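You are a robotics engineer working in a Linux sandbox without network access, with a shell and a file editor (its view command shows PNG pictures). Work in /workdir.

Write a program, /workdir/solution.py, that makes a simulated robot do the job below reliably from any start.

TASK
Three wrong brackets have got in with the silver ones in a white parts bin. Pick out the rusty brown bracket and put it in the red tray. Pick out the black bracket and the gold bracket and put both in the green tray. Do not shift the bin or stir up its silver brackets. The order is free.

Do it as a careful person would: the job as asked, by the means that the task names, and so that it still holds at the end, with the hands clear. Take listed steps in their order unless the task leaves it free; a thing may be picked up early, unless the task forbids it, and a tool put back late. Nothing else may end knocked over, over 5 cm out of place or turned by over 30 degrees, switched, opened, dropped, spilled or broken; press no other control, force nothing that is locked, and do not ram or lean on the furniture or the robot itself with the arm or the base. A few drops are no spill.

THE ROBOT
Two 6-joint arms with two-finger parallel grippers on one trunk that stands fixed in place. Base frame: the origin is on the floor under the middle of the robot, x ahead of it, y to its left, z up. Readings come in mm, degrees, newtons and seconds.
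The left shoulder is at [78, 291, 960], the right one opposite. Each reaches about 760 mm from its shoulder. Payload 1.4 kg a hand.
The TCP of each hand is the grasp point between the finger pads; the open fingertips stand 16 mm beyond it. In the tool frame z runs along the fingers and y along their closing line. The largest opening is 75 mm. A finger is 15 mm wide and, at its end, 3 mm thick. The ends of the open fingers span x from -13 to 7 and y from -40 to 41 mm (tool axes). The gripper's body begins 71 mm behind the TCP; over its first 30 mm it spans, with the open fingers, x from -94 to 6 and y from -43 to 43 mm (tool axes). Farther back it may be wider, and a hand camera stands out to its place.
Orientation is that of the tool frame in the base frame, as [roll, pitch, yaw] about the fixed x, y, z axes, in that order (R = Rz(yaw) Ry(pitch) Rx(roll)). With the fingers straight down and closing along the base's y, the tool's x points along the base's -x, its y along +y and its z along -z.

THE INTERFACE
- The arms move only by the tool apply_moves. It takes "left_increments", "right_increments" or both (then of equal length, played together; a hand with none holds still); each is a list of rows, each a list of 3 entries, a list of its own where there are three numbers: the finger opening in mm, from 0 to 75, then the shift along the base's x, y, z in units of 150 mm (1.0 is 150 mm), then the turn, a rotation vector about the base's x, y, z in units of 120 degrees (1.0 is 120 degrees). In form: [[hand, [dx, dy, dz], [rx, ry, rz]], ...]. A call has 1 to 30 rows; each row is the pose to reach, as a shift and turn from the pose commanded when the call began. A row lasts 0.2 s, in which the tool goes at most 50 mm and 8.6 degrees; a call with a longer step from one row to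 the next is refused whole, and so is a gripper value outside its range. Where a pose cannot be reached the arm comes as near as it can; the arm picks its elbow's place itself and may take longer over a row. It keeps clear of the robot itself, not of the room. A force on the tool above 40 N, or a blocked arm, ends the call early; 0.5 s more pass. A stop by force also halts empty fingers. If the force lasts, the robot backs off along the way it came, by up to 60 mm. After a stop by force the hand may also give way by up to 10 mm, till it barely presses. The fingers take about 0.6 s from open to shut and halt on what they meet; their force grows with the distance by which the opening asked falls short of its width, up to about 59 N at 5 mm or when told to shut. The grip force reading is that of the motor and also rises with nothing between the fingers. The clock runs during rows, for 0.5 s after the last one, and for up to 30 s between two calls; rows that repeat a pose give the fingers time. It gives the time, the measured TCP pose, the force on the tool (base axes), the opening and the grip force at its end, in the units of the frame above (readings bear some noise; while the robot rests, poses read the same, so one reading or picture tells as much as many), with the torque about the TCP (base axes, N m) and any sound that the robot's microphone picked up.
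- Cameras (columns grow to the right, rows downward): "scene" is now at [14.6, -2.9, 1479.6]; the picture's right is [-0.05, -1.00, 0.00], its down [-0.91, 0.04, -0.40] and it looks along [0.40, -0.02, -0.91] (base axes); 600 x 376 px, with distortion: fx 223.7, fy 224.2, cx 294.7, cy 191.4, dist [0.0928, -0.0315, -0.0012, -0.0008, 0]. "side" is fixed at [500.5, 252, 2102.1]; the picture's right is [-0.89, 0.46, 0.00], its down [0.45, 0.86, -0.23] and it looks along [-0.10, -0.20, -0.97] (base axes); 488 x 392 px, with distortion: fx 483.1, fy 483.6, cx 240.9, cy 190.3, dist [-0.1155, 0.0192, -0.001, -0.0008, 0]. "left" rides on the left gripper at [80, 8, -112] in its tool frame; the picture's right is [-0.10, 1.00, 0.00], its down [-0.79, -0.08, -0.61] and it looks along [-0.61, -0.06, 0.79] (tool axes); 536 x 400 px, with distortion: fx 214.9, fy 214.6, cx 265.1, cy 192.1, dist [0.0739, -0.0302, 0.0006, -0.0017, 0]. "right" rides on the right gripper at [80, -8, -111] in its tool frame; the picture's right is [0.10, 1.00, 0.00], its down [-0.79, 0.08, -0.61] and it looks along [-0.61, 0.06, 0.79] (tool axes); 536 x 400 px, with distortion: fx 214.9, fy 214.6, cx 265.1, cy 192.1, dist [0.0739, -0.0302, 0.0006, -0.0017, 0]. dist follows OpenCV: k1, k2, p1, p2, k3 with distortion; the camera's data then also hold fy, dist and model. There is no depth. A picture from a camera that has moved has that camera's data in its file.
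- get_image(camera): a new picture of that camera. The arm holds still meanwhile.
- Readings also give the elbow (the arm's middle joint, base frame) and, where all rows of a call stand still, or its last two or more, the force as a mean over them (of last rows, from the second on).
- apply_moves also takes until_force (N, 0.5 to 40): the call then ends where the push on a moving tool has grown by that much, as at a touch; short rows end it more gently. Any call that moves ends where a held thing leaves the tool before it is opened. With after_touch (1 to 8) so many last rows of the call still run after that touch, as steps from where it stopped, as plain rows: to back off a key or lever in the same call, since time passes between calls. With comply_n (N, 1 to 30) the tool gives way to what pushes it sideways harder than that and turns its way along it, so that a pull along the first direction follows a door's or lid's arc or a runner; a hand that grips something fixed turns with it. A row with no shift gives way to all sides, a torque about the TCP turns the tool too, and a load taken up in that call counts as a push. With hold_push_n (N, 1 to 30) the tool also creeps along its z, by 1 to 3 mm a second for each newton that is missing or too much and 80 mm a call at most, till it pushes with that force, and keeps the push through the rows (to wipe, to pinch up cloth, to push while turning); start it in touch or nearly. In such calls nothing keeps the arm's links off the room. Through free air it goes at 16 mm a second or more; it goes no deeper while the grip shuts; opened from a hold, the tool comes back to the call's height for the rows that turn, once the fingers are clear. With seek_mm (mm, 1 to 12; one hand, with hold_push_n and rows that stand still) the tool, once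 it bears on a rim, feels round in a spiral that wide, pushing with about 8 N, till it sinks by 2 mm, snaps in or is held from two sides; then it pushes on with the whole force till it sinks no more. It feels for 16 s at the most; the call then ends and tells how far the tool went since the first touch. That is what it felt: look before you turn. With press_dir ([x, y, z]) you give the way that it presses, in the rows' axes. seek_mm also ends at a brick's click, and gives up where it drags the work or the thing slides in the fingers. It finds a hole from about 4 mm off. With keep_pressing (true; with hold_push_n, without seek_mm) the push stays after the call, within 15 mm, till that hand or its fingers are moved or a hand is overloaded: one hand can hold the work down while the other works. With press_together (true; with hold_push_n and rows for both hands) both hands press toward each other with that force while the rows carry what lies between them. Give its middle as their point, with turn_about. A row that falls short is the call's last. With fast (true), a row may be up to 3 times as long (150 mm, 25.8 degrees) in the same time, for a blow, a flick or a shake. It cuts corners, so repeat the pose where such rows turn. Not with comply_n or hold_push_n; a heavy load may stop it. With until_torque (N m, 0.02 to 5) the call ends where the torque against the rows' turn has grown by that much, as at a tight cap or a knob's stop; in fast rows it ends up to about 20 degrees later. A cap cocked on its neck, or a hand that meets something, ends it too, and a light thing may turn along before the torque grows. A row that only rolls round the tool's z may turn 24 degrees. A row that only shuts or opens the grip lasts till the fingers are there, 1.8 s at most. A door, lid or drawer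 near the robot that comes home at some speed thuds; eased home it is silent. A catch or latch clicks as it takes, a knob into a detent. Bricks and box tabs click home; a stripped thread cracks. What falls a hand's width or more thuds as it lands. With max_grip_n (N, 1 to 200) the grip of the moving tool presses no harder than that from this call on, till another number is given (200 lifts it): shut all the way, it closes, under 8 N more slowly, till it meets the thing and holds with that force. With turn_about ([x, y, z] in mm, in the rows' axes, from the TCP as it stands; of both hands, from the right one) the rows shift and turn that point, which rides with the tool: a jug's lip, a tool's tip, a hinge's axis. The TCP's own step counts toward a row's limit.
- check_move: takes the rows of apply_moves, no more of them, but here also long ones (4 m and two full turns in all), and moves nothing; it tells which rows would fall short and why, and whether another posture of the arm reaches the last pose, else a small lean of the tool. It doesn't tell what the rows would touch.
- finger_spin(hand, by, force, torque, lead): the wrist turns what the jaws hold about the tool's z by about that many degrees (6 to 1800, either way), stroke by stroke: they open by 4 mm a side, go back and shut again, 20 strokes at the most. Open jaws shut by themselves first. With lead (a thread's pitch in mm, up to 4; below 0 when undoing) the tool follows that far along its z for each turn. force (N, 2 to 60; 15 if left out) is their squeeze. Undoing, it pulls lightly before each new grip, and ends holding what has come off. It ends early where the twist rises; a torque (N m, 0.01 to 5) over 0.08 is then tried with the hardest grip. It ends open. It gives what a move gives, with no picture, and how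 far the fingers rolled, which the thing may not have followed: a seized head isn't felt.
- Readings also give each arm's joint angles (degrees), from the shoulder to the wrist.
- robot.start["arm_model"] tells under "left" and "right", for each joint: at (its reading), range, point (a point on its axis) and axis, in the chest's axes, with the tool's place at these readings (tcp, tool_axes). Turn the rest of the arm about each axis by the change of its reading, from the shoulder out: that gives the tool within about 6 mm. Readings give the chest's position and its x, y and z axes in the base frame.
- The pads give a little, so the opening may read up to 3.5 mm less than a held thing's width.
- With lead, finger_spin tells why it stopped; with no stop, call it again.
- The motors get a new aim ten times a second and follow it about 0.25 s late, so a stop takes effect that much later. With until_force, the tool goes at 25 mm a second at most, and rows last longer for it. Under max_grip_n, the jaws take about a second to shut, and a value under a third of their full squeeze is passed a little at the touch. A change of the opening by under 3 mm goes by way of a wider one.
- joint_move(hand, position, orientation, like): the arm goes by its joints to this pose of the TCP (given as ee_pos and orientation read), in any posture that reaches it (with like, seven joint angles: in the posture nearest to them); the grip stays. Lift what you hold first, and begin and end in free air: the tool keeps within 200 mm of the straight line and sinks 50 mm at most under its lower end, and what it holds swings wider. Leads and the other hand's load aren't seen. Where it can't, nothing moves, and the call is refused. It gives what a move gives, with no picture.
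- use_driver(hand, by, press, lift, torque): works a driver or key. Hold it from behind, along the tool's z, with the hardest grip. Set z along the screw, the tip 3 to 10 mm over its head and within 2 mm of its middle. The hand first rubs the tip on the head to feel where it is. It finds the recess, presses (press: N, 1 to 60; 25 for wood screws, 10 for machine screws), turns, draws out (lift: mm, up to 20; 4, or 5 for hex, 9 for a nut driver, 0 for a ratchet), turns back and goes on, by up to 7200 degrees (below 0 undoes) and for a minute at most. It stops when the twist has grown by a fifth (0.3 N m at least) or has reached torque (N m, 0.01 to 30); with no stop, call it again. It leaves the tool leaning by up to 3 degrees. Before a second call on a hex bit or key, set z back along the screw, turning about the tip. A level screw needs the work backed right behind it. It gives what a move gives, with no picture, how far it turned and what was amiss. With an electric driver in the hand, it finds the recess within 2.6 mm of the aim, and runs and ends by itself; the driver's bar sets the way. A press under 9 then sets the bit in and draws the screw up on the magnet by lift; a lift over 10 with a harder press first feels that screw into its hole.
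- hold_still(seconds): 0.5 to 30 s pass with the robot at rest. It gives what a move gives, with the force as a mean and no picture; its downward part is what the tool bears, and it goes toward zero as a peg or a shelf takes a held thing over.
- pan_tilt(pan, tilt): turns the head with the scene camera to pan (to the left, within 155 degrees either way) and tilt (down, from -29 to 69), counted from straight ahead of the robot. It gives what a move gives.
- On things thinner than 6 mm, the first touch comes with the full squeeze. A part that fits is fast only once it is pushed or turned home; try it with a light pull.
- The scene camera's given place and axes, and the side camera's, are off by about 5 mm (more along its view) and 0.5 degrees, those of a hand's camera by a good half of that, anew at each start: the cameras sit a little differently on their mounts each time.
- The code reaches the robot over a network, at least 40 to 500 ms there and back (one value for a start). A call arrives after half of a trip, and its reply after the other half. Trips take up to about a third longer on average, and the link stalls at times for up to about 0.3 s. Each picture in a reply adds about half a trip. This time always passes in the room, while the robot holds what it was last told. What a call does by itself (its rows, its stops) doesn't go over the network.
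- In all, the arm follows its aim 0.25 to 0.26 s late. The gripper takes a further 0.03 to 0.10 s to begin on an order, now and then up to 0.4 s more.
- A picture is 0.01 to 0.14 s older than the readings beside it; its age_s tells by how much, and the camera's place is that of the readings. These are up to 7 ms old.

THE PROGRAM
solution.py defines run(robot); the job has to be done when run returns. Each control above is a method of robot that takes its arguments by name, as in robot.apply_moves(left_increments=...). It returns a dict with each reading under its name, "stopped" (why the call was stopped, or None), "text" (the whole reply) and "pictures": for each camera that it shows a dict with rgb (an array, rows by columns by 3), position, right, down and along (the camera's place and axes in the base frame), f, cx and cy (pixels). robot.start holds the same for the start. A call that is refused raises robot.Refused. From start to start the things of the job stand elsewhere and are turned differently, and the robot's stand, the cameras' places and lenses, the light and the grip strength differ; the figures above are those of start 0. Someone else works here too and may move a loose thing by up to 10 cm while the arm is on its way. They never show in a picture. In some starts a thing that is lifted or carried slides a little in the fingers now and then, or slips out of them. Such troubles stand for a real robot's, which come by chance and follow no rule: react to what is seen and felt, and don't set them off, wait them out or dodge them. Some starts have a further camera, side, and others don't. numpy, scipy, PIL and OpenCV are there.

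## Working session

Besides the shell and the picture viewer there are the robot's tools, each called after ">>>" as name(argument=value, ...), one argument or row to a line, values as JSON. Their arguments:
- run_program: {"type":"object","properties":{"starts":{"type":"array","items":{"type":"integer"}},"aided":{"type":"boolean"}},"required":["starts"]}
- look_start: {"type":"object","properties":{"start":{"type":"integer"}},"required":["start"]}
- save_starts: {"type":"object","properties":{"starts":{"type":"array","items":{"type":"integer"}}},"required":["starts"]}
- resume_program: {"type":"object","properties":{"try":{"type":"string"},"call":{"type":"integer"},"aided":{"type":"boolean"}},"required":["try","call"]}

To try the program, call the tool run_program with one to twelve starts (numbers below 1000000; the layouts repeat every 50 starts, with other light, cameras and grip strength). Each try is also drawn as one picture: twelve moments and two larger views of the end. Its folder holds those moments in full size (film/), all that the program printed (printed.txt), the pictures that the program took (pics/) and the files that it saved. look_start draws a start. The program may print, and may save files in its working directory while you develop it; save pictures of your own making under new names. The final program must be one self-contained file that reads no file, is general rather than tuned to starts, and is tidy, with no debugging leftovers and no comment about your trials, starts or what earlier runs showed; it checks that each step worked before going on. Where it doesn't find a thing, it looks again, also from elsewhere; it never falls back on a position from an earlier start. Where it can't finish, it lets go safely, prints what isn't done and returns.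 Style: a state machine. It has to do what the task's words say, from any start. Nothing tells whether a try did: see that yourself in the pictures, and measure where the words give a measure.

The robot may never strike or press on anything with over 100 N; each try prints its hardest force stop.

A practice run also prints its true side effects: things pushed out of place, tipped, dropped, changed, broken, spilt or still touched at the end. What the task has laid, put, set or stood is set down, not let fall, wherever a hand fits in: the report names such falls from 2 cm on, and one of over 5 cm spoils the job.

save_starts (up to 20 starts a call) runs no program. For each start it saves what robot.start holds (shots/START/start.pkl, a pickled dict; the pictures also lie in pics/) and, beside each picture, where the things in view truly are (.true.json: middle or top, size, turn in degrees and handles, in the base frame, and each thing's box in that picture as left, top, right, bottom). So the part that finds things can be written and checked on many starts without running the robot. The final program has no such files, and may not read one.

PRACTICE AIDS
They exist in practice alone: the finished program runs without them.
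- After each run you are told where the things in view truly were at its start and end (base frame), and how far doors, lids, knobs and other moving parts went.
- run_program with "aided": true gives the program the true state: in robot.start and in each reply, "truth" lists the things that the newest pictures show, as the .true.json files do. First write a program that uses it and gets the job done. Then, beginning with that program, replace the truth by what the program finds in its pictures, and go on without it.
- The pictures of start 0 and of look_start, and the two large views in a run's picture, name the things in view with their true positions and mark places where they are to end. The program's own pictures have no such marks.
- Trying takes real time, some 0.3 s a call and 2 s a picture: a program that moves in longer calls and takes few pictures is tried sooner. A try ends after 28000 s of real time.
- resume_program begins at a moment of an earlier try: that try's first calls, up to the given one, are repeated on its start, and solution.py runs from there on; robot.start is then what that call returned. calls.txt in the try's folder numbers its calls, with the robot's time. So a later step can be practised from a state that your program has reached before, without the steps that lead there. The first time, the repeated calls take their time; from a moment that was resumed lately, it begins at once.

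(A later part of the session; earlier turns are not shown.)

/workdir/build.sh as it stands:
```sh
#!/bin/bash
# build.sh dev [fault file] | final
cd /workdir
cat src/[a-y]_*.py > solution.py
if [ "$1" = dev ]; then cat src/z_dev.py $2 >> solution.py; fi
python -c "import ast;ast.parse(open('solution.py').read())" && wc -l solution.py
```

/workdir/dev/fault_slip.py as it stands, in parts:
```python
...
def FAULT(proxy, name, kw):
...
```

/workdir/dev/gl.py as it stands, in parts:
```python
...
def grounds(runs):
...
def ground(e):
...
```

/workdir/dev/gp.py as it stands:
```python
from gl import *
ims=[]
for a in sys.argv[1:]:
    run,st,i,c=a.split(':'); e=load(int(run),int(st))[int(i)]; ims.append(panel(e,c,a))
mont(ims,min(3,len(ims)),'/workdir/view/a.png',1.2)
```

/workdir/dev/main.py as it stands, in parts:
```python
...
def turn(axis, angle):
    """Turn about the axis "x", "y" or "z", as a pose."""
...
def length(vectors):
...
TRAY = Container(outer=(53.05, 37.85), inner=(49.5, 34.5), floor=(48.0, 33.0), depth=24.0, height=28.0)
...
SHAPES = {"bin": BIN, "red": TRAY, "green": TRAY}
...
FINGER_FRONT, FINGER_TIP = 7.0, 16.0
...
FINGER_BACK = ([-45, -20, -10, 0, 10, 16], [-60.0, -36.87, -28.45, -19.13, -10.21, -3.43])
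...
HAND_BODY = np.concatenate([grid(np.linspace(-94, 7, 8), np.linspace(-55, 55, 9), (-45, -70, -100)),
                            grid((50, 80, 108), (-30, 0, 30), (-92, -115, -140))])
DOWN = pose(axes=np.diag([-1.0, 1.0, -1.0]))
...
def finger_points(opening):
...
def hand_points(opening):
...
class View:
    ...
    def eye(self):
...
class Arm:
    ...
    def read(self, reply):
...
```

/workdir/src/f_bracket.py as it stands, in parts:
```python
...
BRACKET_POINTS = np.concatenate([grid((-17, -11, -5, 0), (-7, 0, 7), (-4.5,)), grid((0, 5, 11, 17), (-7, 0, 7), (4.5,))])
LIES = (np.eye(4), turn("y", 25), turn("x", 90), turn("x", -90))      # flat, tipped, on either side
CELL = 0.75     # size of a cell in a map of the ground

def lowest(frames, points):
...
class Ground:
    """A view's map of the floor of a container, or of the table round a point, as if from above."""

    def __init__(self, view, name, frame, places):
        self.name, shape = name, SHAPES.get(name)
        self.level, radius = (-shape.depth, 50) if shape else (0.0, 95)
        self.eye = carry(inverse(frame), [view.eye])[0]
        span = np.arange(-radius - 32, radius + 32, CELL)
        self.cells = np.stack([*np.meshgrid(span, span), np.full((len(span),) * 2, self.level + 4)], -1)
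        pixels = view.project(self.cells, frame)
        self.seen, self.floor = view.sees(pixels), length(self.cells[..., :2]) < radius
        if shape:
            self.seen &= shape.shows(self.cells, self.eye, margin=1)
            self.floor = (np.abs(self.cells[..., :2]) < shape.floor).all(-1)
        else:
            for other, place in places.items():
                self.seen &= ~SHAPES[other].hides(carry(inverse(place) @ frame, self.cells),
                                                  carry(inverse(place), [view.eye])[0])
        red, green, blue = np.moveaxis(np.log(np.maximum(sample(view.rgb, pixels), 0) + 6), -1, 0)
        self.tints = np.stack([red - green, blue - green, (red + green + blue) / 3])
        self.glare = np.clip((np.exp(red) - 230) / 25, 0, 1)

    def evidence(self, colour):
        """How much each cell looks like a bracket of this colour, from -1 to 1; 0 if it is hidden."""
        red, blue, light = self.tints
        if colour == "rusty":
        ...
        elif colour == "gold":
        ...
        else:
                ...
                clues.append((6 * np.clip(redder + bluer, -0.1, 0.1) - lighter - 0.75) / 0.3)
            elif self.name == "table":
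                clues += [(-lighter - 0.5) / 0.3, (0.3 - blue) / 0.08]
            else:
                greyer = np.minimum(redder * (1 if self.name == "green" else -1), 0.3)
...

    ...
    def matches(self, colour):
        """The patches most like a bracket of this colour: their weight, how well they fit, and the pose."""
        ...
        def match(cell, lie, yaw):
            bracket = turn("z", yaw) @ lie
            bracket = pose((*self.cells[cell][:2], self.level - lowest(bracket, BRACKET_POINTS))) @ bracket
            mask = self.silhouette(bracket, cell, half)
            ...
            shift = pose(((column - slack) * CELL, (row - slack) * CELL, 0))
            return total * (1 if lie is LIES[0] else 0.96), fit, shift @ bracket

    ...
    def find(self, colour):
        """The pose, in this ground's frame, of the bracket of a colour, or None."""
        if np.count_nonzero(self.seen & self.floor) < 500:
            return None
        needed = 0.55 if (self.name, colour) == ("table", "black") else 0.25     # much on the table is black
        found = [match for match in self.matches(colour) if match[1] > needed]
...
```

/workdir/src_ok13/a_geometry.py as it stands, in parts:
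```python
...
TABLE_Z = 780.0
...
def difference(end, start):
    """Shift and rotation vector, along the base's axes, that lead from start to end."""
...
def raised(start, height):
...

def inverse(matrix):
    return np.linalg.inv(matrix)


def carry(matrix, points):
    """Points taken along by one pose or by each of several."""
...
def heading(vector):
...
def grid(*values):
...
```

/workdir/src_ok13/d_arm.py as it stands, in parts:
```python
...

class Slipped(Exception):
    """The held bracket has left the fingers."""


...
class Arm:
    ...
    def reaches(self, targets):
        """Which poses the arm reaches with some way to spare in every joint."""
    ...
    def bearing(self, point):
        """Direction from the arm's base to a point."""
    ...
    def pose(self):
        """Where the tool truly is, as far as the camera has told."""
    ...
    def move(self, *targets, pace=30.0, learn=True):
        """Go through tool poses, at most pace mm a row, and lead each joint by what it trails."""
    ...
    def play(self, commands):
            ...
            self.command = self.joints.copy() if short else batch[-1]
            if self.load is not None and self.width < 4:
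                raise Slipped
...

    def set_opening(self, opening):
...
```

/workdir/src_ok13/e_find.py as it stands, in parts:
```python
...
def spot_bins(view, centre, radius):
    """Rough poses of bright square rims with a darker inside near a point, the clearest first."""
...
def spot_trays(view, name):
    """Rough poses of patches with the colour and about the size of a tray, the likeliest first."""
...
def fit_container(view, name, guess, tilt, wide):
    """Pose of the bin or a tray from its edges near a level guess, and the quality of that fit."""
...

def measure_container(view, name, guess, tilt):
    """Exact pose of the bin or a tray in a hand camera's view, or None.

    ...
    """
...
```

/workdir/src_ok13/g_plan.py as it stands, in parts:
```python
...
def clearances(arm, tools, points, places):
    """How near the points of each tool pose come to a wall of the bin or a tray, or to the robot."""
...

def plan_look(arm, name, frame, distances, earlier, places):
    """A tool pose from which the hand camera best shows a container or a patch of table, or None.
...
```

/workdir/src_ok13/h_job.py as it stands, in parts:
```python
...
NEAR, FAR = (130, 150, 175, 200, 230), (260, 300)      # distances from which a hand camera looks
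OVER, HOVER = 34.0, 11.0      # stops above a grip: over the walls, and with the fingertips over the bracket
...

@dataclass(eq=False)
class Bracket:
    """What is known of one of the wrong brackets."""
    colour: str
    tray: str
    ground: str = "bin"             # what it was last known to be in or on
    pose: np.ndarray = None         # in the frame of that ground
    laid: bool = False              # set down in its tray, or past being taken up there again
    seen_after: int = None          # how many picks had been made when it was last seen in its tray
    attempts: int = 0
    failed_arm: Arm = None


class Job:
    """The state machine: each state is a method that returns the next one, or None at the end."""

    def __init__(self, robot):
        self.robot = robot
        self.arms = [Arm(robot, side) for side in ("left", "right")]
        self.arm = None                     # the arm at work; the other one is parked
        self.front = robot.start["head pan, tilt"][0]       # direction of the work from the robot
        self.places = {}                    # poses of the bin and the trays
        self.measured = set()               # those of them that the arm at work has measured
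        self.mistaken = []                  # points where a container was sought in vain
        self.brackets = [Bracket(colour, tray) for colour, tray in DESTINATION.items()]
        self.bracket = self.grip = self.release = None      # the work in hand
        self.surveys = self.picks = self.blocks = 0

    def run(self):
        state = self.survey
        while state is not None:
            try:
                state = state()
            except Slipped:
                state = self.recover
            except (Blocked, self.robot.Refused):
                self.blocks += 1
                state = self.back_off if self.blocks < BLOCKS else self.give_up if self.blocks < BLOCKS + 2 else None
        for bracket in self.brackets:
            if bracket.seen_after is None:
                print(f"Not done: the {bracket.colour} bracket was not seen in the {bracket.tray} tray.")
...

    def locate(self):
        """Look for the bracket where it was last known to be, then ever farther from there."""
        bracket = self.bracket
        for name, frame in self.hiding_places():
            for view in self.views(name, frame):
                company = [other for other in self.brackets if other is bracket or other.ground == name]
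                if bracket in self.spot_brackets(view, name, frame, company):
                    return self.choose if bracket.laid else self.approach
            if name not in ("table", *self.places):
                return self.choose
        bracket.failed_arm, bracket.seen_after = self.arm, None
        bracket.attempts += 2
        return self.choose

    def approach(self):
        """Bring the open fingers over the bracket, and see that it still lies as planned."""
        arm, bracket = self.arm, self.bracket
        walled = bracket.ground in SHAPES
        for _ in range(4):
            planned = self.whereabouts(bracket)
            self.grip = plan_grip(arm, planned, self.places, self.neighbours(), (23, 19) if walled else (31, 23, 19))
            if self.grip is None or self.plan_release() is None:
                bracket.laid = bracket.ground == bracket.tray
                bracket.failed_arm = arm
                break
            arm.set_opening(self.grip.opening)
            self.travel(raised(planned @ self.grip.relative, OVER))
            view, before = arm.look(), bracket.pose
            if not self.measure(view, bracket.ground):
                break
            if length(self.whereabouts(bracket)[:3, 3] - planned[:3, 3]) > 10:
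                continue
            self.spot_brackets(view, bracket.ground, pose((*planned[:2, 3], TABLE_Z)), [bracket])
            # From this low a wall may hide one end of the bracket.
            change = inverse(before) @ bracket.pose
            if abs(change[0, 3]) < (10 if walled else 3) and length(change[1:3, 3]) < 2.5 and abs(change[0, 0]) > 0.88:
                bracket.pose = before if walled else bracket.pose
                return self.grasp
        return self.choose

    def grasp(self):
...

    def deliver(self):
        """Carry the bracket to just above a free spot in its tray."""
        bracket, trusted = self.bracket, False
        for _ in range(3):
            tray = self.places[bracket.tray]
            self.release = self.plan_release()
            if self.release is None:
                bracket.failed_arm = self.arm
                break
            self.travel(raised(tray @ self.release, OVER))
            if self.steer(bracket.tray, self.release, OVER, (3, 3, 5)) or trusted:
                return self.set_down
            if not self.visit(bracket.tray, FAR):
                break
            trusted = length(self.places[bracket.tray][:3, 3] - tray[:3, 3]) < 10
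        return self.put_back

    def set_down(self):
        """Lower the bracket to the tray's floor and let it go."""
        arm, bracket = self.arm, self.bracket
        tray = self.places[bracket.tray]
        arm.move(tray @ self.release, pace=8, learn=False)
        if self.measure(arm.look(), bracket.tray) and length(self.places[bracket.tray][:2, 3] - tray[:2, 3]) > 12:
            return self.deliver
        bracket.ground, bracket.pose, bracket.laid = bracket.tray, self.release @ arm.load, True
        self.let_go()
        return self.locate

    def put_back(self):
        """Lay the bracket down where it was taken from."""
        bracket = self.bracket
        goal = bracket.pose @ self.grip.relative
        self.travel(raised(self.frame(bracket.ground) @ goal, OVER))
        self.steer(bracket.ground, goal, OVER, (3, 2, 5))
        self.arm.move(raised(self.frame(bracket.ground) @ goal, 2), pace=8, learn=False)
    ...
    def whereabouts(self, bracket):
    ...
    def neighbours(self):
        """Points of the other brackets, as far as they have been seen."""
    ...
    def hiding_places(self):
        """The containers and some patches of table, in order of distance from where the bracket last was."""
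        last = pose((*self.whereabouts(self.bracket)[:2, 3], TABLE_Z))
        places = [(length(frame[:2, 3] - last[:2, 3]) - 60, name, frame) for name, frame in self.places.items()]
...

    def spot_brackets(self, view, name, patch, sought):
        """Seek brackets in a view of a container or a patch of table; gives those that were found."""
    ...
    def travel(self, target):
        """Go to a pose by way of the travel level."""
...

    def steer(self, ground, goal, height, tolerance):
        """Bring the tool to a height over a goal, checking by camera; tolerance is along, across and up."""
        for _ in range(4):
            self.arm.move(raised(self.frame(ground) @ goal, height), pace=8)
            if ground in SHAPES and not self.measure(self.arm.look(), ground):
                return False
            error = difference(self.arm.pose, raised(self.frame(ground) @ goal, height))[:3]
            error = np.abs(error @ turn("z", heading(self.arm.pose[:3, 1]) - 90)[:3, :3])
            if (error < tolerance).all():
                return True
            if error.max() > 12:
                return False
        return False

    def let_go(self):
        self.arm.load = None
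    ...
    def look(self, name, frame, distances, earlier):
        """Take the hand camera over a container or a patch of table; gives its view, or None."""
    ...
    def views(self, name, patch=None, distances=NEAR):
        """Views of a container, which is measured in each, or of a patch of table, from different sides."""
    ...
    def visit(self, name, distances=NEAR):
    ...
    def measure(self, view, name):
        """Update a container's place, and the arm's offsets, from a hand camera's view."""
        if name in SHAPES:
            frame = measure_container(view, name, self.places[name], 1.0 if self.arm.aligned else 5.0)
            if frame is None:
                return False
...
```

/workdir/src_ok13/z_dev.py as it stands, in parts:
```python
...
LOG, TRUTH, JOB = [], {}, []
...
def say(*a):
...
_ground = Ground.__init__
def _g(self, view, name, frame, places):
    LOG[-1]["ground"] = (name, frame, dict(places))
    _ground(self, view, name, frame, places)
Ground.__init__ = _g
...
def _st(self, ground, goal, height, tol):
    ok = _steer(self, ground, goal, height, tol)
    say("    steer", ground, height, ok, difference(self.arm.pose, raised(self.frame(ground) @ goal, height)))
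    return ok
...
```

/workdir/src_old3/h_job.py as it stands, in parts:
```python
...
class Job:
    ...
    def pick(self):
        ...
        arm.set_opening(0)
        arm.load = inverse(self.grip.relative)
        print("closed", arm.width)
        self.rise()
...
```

```bash
cd /workdir; rm -rf src_ok15; cp -r src src_ok15; python - <<'EOF'
import re
def sub(path, old, new, n=1):
    s=open(path).read(); assert s.count(old)==n,(path,old,s.count(old)); open(path,'w').write(s.replace(old,new))

f='src/f_bracket.py'
sub(f,'''LIES = (np.eye(4), turn("y", 25), turn("x", 90), turn("x", -90))      # flat, tipped, on either side
''','''# The ways it can lie, and how readily each is believed: flat, tipped, and on either side.
LIES = ((np.eye(4), 1.0), (turn("y", 25), 0.94), (turn("x", 90), 0.85), (turn("x", -90), 0.85))
''')
sub(f,'''    def __init__(self, view, name, frame, places):
        self.name, shape = name, SHAPES.get(name)
        self.level, radius = (-shape.depth, 50) if shape else (0.0, 95)
''','''    def __init__(self, view, name, patch, places, radius=95):
        self.name, shape, frame = name, SHAPES.get(name), places.get(name, patch)
        self.level, self.origin, radius = (-shape.depth, np.eye(4), 50) if shape else (0.0, patch, radius)
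''')
sub(f,'''            elif self.name == "table":
                clues += [(-lighter - 0.5) / 0.3, (0.3 - blue) / 0.08]
''','''            elif self.name == "table":      # shadows are as dark, but not as narrow
                disc = cv2.getStructuringElement(cv2.MORPH_ELLIPSE, (37, 37))
                darker = cv2.morphologyEx(np.where(self.seen, light, 0), cv2.MORPH_BLACKHAT, disc)
                clues += [(darker - 0.55) / 0.25, (-lighter - 0.6) / 0.3, (0.3 - blue) / 0.08]
''')
sub(f,'''            bracket = turn("z", yaw) @ lie
''','''            bracket = turn("z", yaw) @ lie[0]
''')
sub(f,'total * (1 if lie is LIES[0] else 0.96), fit, shift @ bracket','total * lie[1], fit, self.origin @ shift @ bracket')
sub(f,'''"""The pose, in this ground's frame, of the bracket of a colour, or None."""''','''"""The pose of the bracket of a colour, or None; in a container, it is given in the container's frame."""''')
sub(f,'needed = 0.55 if','needed = 0.45 if')
EOF
cd dev; sed -i 's/v=view_of(e); return v,Ground(v,\*e\[.ground.\])/v=view_of(e); return v,Ground(v,*e["ground"])/' gl.py
cat > ev2.py <<'EOF'
from gl import *
for run,st,i,e in grounds([14]):
    name,frame,places=e['ground']
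    if name!='table': continue
    v,G=ground(e); T=e['seen'][-1]['truth'].get('black bracket')
    out=[]
    for w,fit,P in G.matches('black'):
        if fit<.15: continue
        d=length(P[:2,3]-np.array(T['centre'][:2]))
        out.append(f"{'TRUE' if d<25 else 'false'} w{w:.0f} f{fit:.2f}")
    if out or e['found'][0][0]=='black': print(st,i,out, 'dist',round(length(frame[:2,3]-np.array(T['centre'][:2]))))
EOF
export OMP_NUM_THREADS=1 OPENBLAS_NUM_THREADS=1; python ev2.py
```

```text
21 124 ['false w239 f0.15', 'false w282 f0.21', 'false w299 f0.22'] dist 247
21 126 ['false w426 f0.34', 'false w513 f0.37'] dist 218
21 128 ['false w608 f0.48', 'false w538 f0.35', 'false w612 f0.47'] dist 132
21 151 ['false w343 f0.55', 'false w294 f0.46', 'false w343 f0.51'] dist 131
21 163 ['false w403 f0.57', 'false w251 f0.47', 'false w391 f0.57'] dist 241
21 165 ['false w318 f0.61', 'false w266 f0.58', 'false w252 f0.57'] dist 201
21 167 ['false w84 f0.30', 'false w81 f0.39', 'false w56 f0.19'] dist 109
23 184 ['TRUE w687 f0.70', 'TRUE w463 f0.46', 'TRUE w432 f0.50'] dist 24
23 187 ['TRUE w697 f0.70', 'TRUE w732 f0.75'] dist 79
23 191 ['TRUE w739 f0.68', 'TRUE w614 f0.74', 'TRUE w447 f0.54'] dist 10
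23 195 ['TRUE w676 f0.70', 'TRUE w691 f0.73'] dist 78
23 199 ['TRUE w713 f0.66', 'TRUE w548 f0.64', 'TRUE w488 f0.61'] dist 11
23 202 ['TRUE w676 f0.71', 'TRUE w640 f0.68'] dist 80
23 204 ['TRUE w731 f0.67', 'TRUE w548 f0.64', 'TRUE w509 f0.64'] dist 9
23 211 ['TRUE w733 f0.71', 'TRUE w497 f0.46'] dist 81
23 214 ['TRUE w896 f0.78', 'false w593 f0.52', 'TRUE w590 f0.51'] dist 14
23 220 ['TRUE w760 f0.78', 'TRUE w750 f0.78'] dist 71
23 222 ['TRUE w750 f0.69', 'TRUE w587 f0.69', 'TRUE w497 f0.62'] dist 14
23 230 ['TRUE w740 f0.70', 'TRUE w569 f0.58'] dist 82
23 244 [] dist 171
23 246 [] dist 107
23 248 ['TRUE w867 f0.77', 'TRUE w656 f0.58', 'TRUE w405 f0.37'] dist 29
23 251 ['TRUE w964 f0.85', 'TRUE w733 f0.65', 'TRUE w578 f0.51'] dist 14
23 257 ['TRUE w772 f0.75', 'TRUE w619 f0.68', 'TRUE w447 f0.51'] dist 68
23 259 ['TRUE w767 f0.71', 'TRUE w603 f0.72', 'TRUE w476 f0.58'] dist 15
23 268 ['TRUE w670 f0.68', 'TRUE w514 f0.49', 'TRUE w387 f0.35'] dist 73
23 271 ['TRUE w955 f0.83', 'TRUE w795 f0.70', 'TRUE w493 f0.62'] dist 11
```

```bash
cd /workdir/dev; export OMP_NUM_THREADS=1 OPENBLAS_NUM_THREADS=1; python gp.py 14:21:128:black 14:21:151:black 14:21:163:black 14:21:165:black 14:23:214:black 14:23:230:black
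```

```text
(no output)
```

View /workdir/view/a.png

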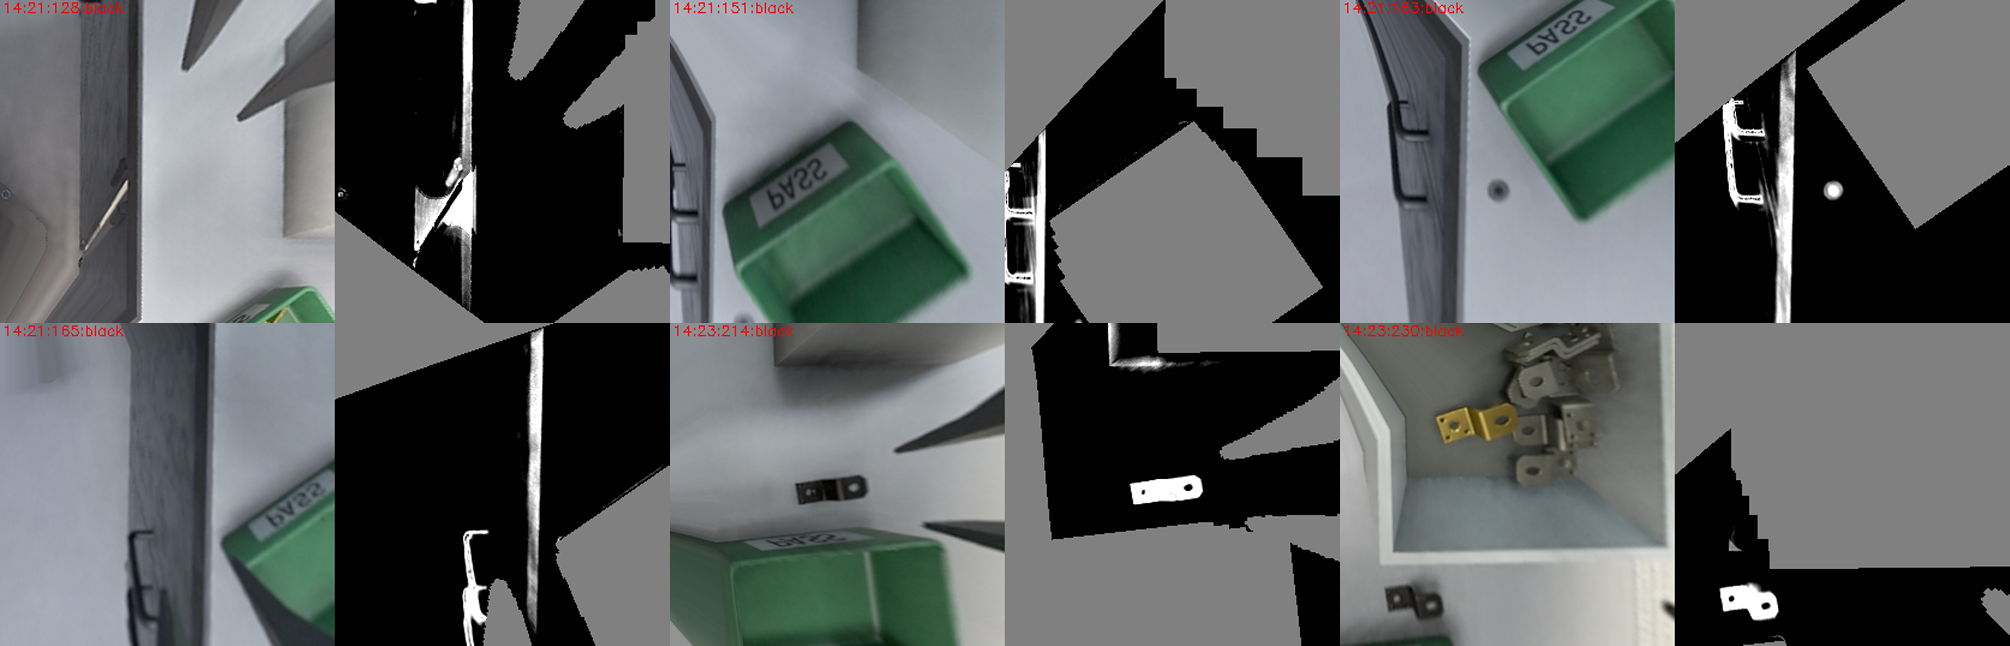

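```bash
cd /workdir; python - <<'EOF'
def sub(path, old, new, n=1):
    s=open(path).read(); assert s.count(old)==n,(path,old,s.count(old)); open(path,'w').write(s.replace(old,new))
def between(path, a, b, new):
    s=open(path).read(); i=s.index(a); j=s.index(b,i) if b else len(s); open(path,'w').write(s[:i]+new+s[j:])

f='src/f_bracket.py'
sub(f,'total * lie[1], fit, self.origin','total * lie[1], fit * lie[1], self.origin')
sub(f,'needed = 0.45 if','needed = 0.57 if')

f='src/e_find.py'
between(f,'def measure_container',None,'''def measure_container(view, name, guess, tilt, known):
    """Exact pose of the bin or a tray in a hand camera's view, or None.

    The guess is tried first; tilt tells by how many degrees the view's pose may be off. If the
    container is known to have stood so, a pose across that one has to fit clearly better.
    """
    def starts():
        yield guess, False
        yield guess, True
        for frame in spot_bins(view, guess[:3, 3], 130) if name == "bin" else spot_trays(view, name):
            yield frame, True
            yield frame @ turn("z", 90), True

    best, quality = None, 0.55
    for start, wide in starts():
        frame, merit = fit_container(view, name, start, tilt, wide)
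        merit -= 0.18 * known * abs(frame[:3, 1] @ guess[:3, 0])
        if merit > quality:
            best, quality = frame @ turn("z", 0 if frame[:3, 0] @ guess[:3, 0] > 0 else 180), merit
        if quality > 0.75:
            break
    return best

''')

f='src/g_plan.py'
between(f,'@dataclass\nclass Grip',None,'''@dataclass
class Grip:
    """How to take a bracket: the tool's pose in its frame, and the fingers' opening."""
    relative: np.ndarray
    opening: float


def plan_grip(arm, bracket, places, others, openings, least_gap):
    """The best grip across a bracket's web that the arm reaches and that clears walls and others, or None."""
    bottom, direction = lowest(bracket, BRACKET_POINTS), heading(bracket[:3, 0])
    tip = np.array([(FINGER_FRONT + FINGER_BACK[1][-1]) / 2, 0, FINGER_TIP])
    grips, tools, merits = [], [], []
    for opening in openings:
        fingers = finger_points(opening)
        between = tip + grid((0,), np.linspace(-opening / 2, opening / 2, 13), (0,))
        for flip, tilt, roll in grid((0, 180), range(-10, 46, 5), (0, -8, 8, -16, 16)):
            axes = turn("z", direction + flip) @ turn("x", roll) @ turn("y", -tilt) @ DOWN
            for along in (2, -1, 5):
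                spot = carry(bracket, [[along, 0, 0]])[0] - axes[:3, :3] @ tip
                tool = pose((*spot[:2], bottom + 1.8 - lowest(axes, fingers)), axes[:3, :3])
                gap = clearances(arm, tool[None], np.concatenate([fingers, between, HAND_BODY]), places)[0]
                gap = min(gap, nearest(tool, fingers[fingers[:, 2] > 2], others) - 1)
                if gap >= least_gap:
                    cost = abs(tilt - 20) / 10 + abs(roll) / 2.5 + abs(along - 2) / 3 + (openings[0] - opening) / 4
                    grips.append(Grip(inverse(bracket) @ tool, opening))
                    tools.append(tool)
                    merits.append(2 * min(gap, 3) - cost)
    best = best_reached(arm, np.array(tools), np.array(merits))
    return None if best is None else grips[best]


def plan_release(arm, grip, bracket, name, places, others, spots):
    """Tool pose, in the tray's frame, that sets the held bracket down at one of these spots, or None.

    The bracket's pose is the one it was picked up in: it is set down as nearly so as the arm can.
    It is taken to be longer than it is, as it may have slid in the fingers.
    """
    tray, load = places[name], inverse(grip.relative)
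    held = pose(axes=(bracket @ grip.relative)[:3, :3])
    held = turn("z", 90 - heading(held[:3, 1])) @ held
    points = np.concatenate([hand_points(grip.opening), carry(load, BRACKET_POINTS)])
    tools, costs = [], []
    for spot in carry(tray, grid(spots, (0,), (-TRAY.depth,))):
        for yaw, lean in grid(range(-75, 76, 15), range(-20, 31, 5)):
            tool = turn("z", arm.bearing(spot) + yaw) @ turn("y", -lean) @ held
            position = spot - (tool @ load)[:3, 3]
            tools.append(pose((*position[:2], spot[2] + 3 - lowest(tool, points)), tool[:3, :3]))
            costs.append(abs(yaw) / 30 + abs(lean) / 3)
    tools = np.array(tools)
    gaps = clearances(arm, tools, np.concatenate([points, carry(load, BRACKET_POINTS * (1.3, 1, 1))]), places)
    merits = np.minimum(gaps, 9) + np.minimum(nearest(tools, points[points[:, 2] > -5], others), 7) - costs
    best = best_reached(arm, tools, np.where(gaps > 2, merits, -np.inf))
    return None if best is None else inverse(tray) @ tools[best]


def best_reached(arm, tools, merits):
    """Index of the best tool pose that the arm can come down to, or None."""
    order = np.argsort(-merits)[:np.count_nonzero(merits > -np.inf)]
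    for first in range(0, len(order), 60):
        batch = order[first:first + 60]
        reached = arm.reaches(tools[batch]) & arm.reaches(raised(tools[batch], 35))
        if reached.any():
            return batch[reached.argmax()]
    return None

''')
sub(f,'''def plan_look(arm''','''def nearest(tools, points, others):
    """How near the points of each tool pose come to some other points."""
    return length(carry(tools, points)[..., None, :] - others).min((-2, -1), initial=np.inf)


def plan_look(arm''')

f='src/h_job.py'
between(f,'    def locate(self):','    def deliver(self):','''    def locate(self):
        """Look for the bracket where it was last known to be, then ever farther from there."""
        bracket = self.bracket
        for name, patch in self.hiding_places():
            for view in self.views(name, patch):
                ground = Ground(view, name, patch, self.places)
                for other in self.brackets:
                    if other is not bracket and other.ground == name != "table":
                        self.seek(other, ground)
                if self.seek(bracket, ground):
                    return self.choose if bracket.laid else self.approach
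            if name not in ("table", *self.places):
                return self.choose
        bracket.failed_arm, bracket.seen_after = self.arm, None
        bracket.attempts += 2
        return self.choose

    def approach(self):
        """Bring the open fingers over the bracket, and see that it still lies as planned."""
        arm, bracket = self.arm, self.bracket
        walled, home = bracket.ground in SHAPES, bracket.ground == bracket.tray
        for _ in range(4):
            planned = self.whereabouts(bracket)
            self.grip = plan_grip(arm, planned, self.places, self.neighbours(),
                                  (23, 19) if walled else (31, 23, 19), 3 if home else 0)
            if self.grip is None or self.plan_release() is None:
                bracket.laid, bracket.failed_arm = home, arm
                break
            arm.set_opening(self.grip.opening)
            self.travel(raised(planned @ self.grip.relative, OVER))
            view = arm.look()
            if not self.measure(view, bracket.ground):
                break
            if length(self.whereabouts(bracket)[:3, 3] - planned[:3, 3]) > 10:
                continue
            seen = Ground(view, bracket.ground, on_table(planned), self.places, 30).find(bracket.colour)
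            along, across, _, _ = np.abs(inverse(bracket.pose) @ (bracket.pose if seen is None else seen))[:, 3]
            if walled:      # from this low, a wall may hide one end of the bracket or all of it
                return self.grasp if along < 16 and across < 3.5 else self.choose
            if seen is None:
                break
            bracket.pose = seen
            if along < 5 and across < 5 and abs(seen[:3, 0] @ planned[:3, 0]) > 0.95:
                self.grip.relative = inverse(seen) @ pose(seen[:3, 3] - planned[:3, 3]) @ planned @ self.grip.relative
                return self.grasp
        return self.choose

    def grasp(self):
        """Lower the fingers round the bracket and close them."""
        arm, bracket = self.arm, self.bracket
        goal = bracket.pose @ self.grip.relative
        if (self.steer(bracket.ground, goal, HOVER, (3, 1.4, 4)) > (5, 2, 6)).any():
            return self.choose
        # If the bracket lies on others, the fingers come to rest early, and close there.
        if (self.steer(bracket.ground, goal, 0, (4, 2.5, 2)) > (7, 3.5, HOVER)).any():
            return self.choose
        arm.set_opening(0)
        if not EMPTY < arm.width < 17.5:
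            arm.set_opening(self.grip.opening)
            return self.choose
        arm.load = inverse(arm.pose) @ self.whereabouts(bracket)
        self.grip.relative = inverse(arm.load)
        self.picks += 1
        return self.deliver

''')
between(f,'    def deliver(self):','    def put_back(self):','''    def deliver(self):
        """Carry the bracket to just above a free spot in its tray."""
        bracket, trusted = self.bracket, False
        for _ in range(3):
            tray = self.places[bracket.tray]
            self.release = self.plan_release()
            if self.release is None:
                bracket.failed_arm = self.arm
                break
            self.travel(raised(tray @ self.release, OVER))
            if (self.steer(bracket.tray, self.release, OVER, (3, 3, 5)) < (5, 5, 8)).all() or trusted:
                return self.set_down
            if not self.visit(bracket.tray, FAR):
                break
            trusted = length(self.places[bracket.tray][:3, 3] - tray[:3, 3]) < 10
        return self.put_back

    def set_down(self):
        """Lower the bracket past the tray's rim to its floor, and let it go."""
        arm, bracket = self.arm, self.bracket
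        goal = self.places[bracket.tray] @ self.release
        for height in (9, 0):
            arm.move(raised(goal, height), pace=8, learn=False)
            if arm.pose[2, 3] > goal[2, 3] + 16:
                bracket.snagged = True
                raise Blocked
        self.measure(arm.look(), bracket.tray)
        if length((self.places[bracket.tray] @ self.release - goal)[:2, 3]) > 12:
            return self.deliver
        bracket.ground, bracket.pose, bracket.laid = bracket.tray, self.release @ arm.load, True
        self.let_go()
        return self.locate

''')
sub(f,'''    attempts: int = 0
''','''    snagged: bool = False           # it has met the tray's rim on its way down
    attempts: int = 0
''')
between(f,'    def spot_brackets(','    # Moves','''    def seek(self, bracket, ground):
        """Note where a bracket lies, if it shows on this ground."""
        seen = ground.find(bracket.colour)
        if seen is not None:
            bracket.ground, bracket.pose = ground.name, seen
            bracket.laid &= ground.name == bracket.tray
            bracket.seen_after = self.picks if bracket.laid else None
        return seen is not None

    def plan_release(self):
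        """Brackets that share a tray get one half of it each, as long as that works."""
        bracket = self.bracket
        shared = sum(other.tray == bracket.tray for other in self.brackets) > 1
        for spots in ((-21, 21), (0,)) if shared and not bracket.snagged else ((0,),):
            release = plan_release(self.arm, self.grip, self.whereabouts(bracket), bracket.tray, self.places,
                                   self.neighbours(), spots)
            if release is not None:
                return release
        return None

''')
between(f,'    def steer(','    def let_go','''    def steer(self, ground, goal, height, tolerance):
        """Bring the tool to a height over a goal, checking by camera; gives the miss along, across and up."""
        for _ in range(5):
            self.arm.move(raised(self.frame(ground) @ goal, height), pace=8)
            if ground in SHAPES and not self.measure(self.arm.look(), ground):
                return np.full(3, np.inf)
            miss = difference(self.arm.pose, raised(self.frame(ground) @ goal, height))[:3]
            resting = height == 0 and miss[2] > 5
            miss = np.abs(miss @ turn("z", heading(self.arm.pose[:3, 1]) - 90)[:3, :3])
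            if (miss < tolerance).all() or miss.max() > 12 or resting:
                break
        return miss

''')
sub(f,'last = pose((*self.whereabouts(self.bracket)[:2, 3], TABLE_Z))','last = on_table(self.whereabouts(self.bracket))')
sub(f,'''            frame = measure_container(view, name, self.places[name], 1.0 if self.arm.aligned else 5.0)
''','''            frame = measure_container(view, name, self.places[name], 1.0 if self.arm.aligned else 5.0,
                                      name in self.measured)
''')
sub('src/a_geometry.py','''def inverse(matrix):''','''def on_table(frame):
    """The point of the table under a pose, as a pose."""
    return pose((*frame[:2, 3], TABLE_Z))


def inverse(matrix):''')
sub('src/d_arm.py','self.width < 4:','self.width < EMPTY:')
sub('src/d_arm.py','''class Slipped(Exception):''','''EMPTY = 4.0     # shut fingers that read less than this hold nothing


class Slipped(Exception):''')
f='src/z_dev.py'
sub(f,'''def _g(self, view, name, frame, places):
    LOG[-1]["ground"] = (name, frame, dict(places))
    _ground(self, view, name, frame, places)''','''def _g(self, view, name, patch, places, radius=95):
    LOG[-1]["ground"] = (name, places.get(name, patch), dict(places), radius)
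    _ground(self, view, name, patch, places, radius)''')
sub(f,'''say("    steer", ground, height, ok, difference''','''say("    steer", ground, height, bool((ok < tol).all()), difference''')
EOF
./build.sh dev
```

```text
1373 solution.py
```

```bash
cd /workdir; python - <<'EOF'
def sub(path, old, new, n=1):
    s=open(path).read(); assert s.count(old)==n,(path,old,s.count(old)); open(path,'w').write(s.replace(old,new))
f='src/h_job.py'
sub(f,'''        arm.load = inverse(arm.pose) @ self.whereabouts(bracket)
        self.grip.relative = inverse(arm.load)
''','''        arm.load = inverse(self.grip.relative)
''')
sub(f,'''            bracket.pose = seen
            if along < 5 and across < 5 and abs(seen[:3, 0] @ planned[:3, 0]) > 0.95:
                self.grip.relative = inverse(seen) @ pose(seen[:3, 3] - planned[:3, 3]) @ planned @ self.grip.relative
                return self.grasp
        return self.choose
''','''            if along < 5 and across < 5 and abs(seen[:3, 0] @ planned[:3, 0]) > 0.95:
                bracket.pose[:2, 3] = seen[:2, 3]
                return self.grasp
            bracket.pose = seen
        return self.choose
''')
EOF
cat > dev/fault_move.py <<'EOF'

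# Practice only: shift where the program believes a container stands, as if someone had moved it.
import random
_rng = random.Random(0)
_DONE = set()
def _shifted(state, what):
    f = getattr(Job, state)
    def g(self):
        if not _DONE: _rng.seed(int(self.robot.start["left_ee_pos"][0] * 10 + self.robot.start["right_ee_pos"][1] * 1000)); _DONE.add("seeded")
        name = what(self)
        if (state, self.bracket.colour) not in _DONE and name in self.places and _rng.random() < 0.4:
            for _ in range(50):
                a, r = _rng.uniform(0, 6.28), _rng.uniform(15, 100)
                new = pose((r * np.cos(a), r * np.sin(a), 0)) @ self.places[name]
                if new[0, 3] > 340 and all(length(new[:2, 3] - p[:2, 3]) > 140 for n, p in self.places.items() if n != name):
                    self.places[name] = new; say("  FAULT move", name, round(r * np.cos(a)), round(r * np.sin(a))); break
        _DONE.add((state, self.bracket.colour))
        return f(self)
    setattr(Job, state, g)
_shifted("deliver", lambda job: job.bracket.tray)
_shifted("approach", lambda job: job.bracket.ground)
_shifted("locate", lambda job: job.bracket.ground)
EOF
./build.sh dev dev/fault_slip.py
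```

```text
1393 solution.py
```

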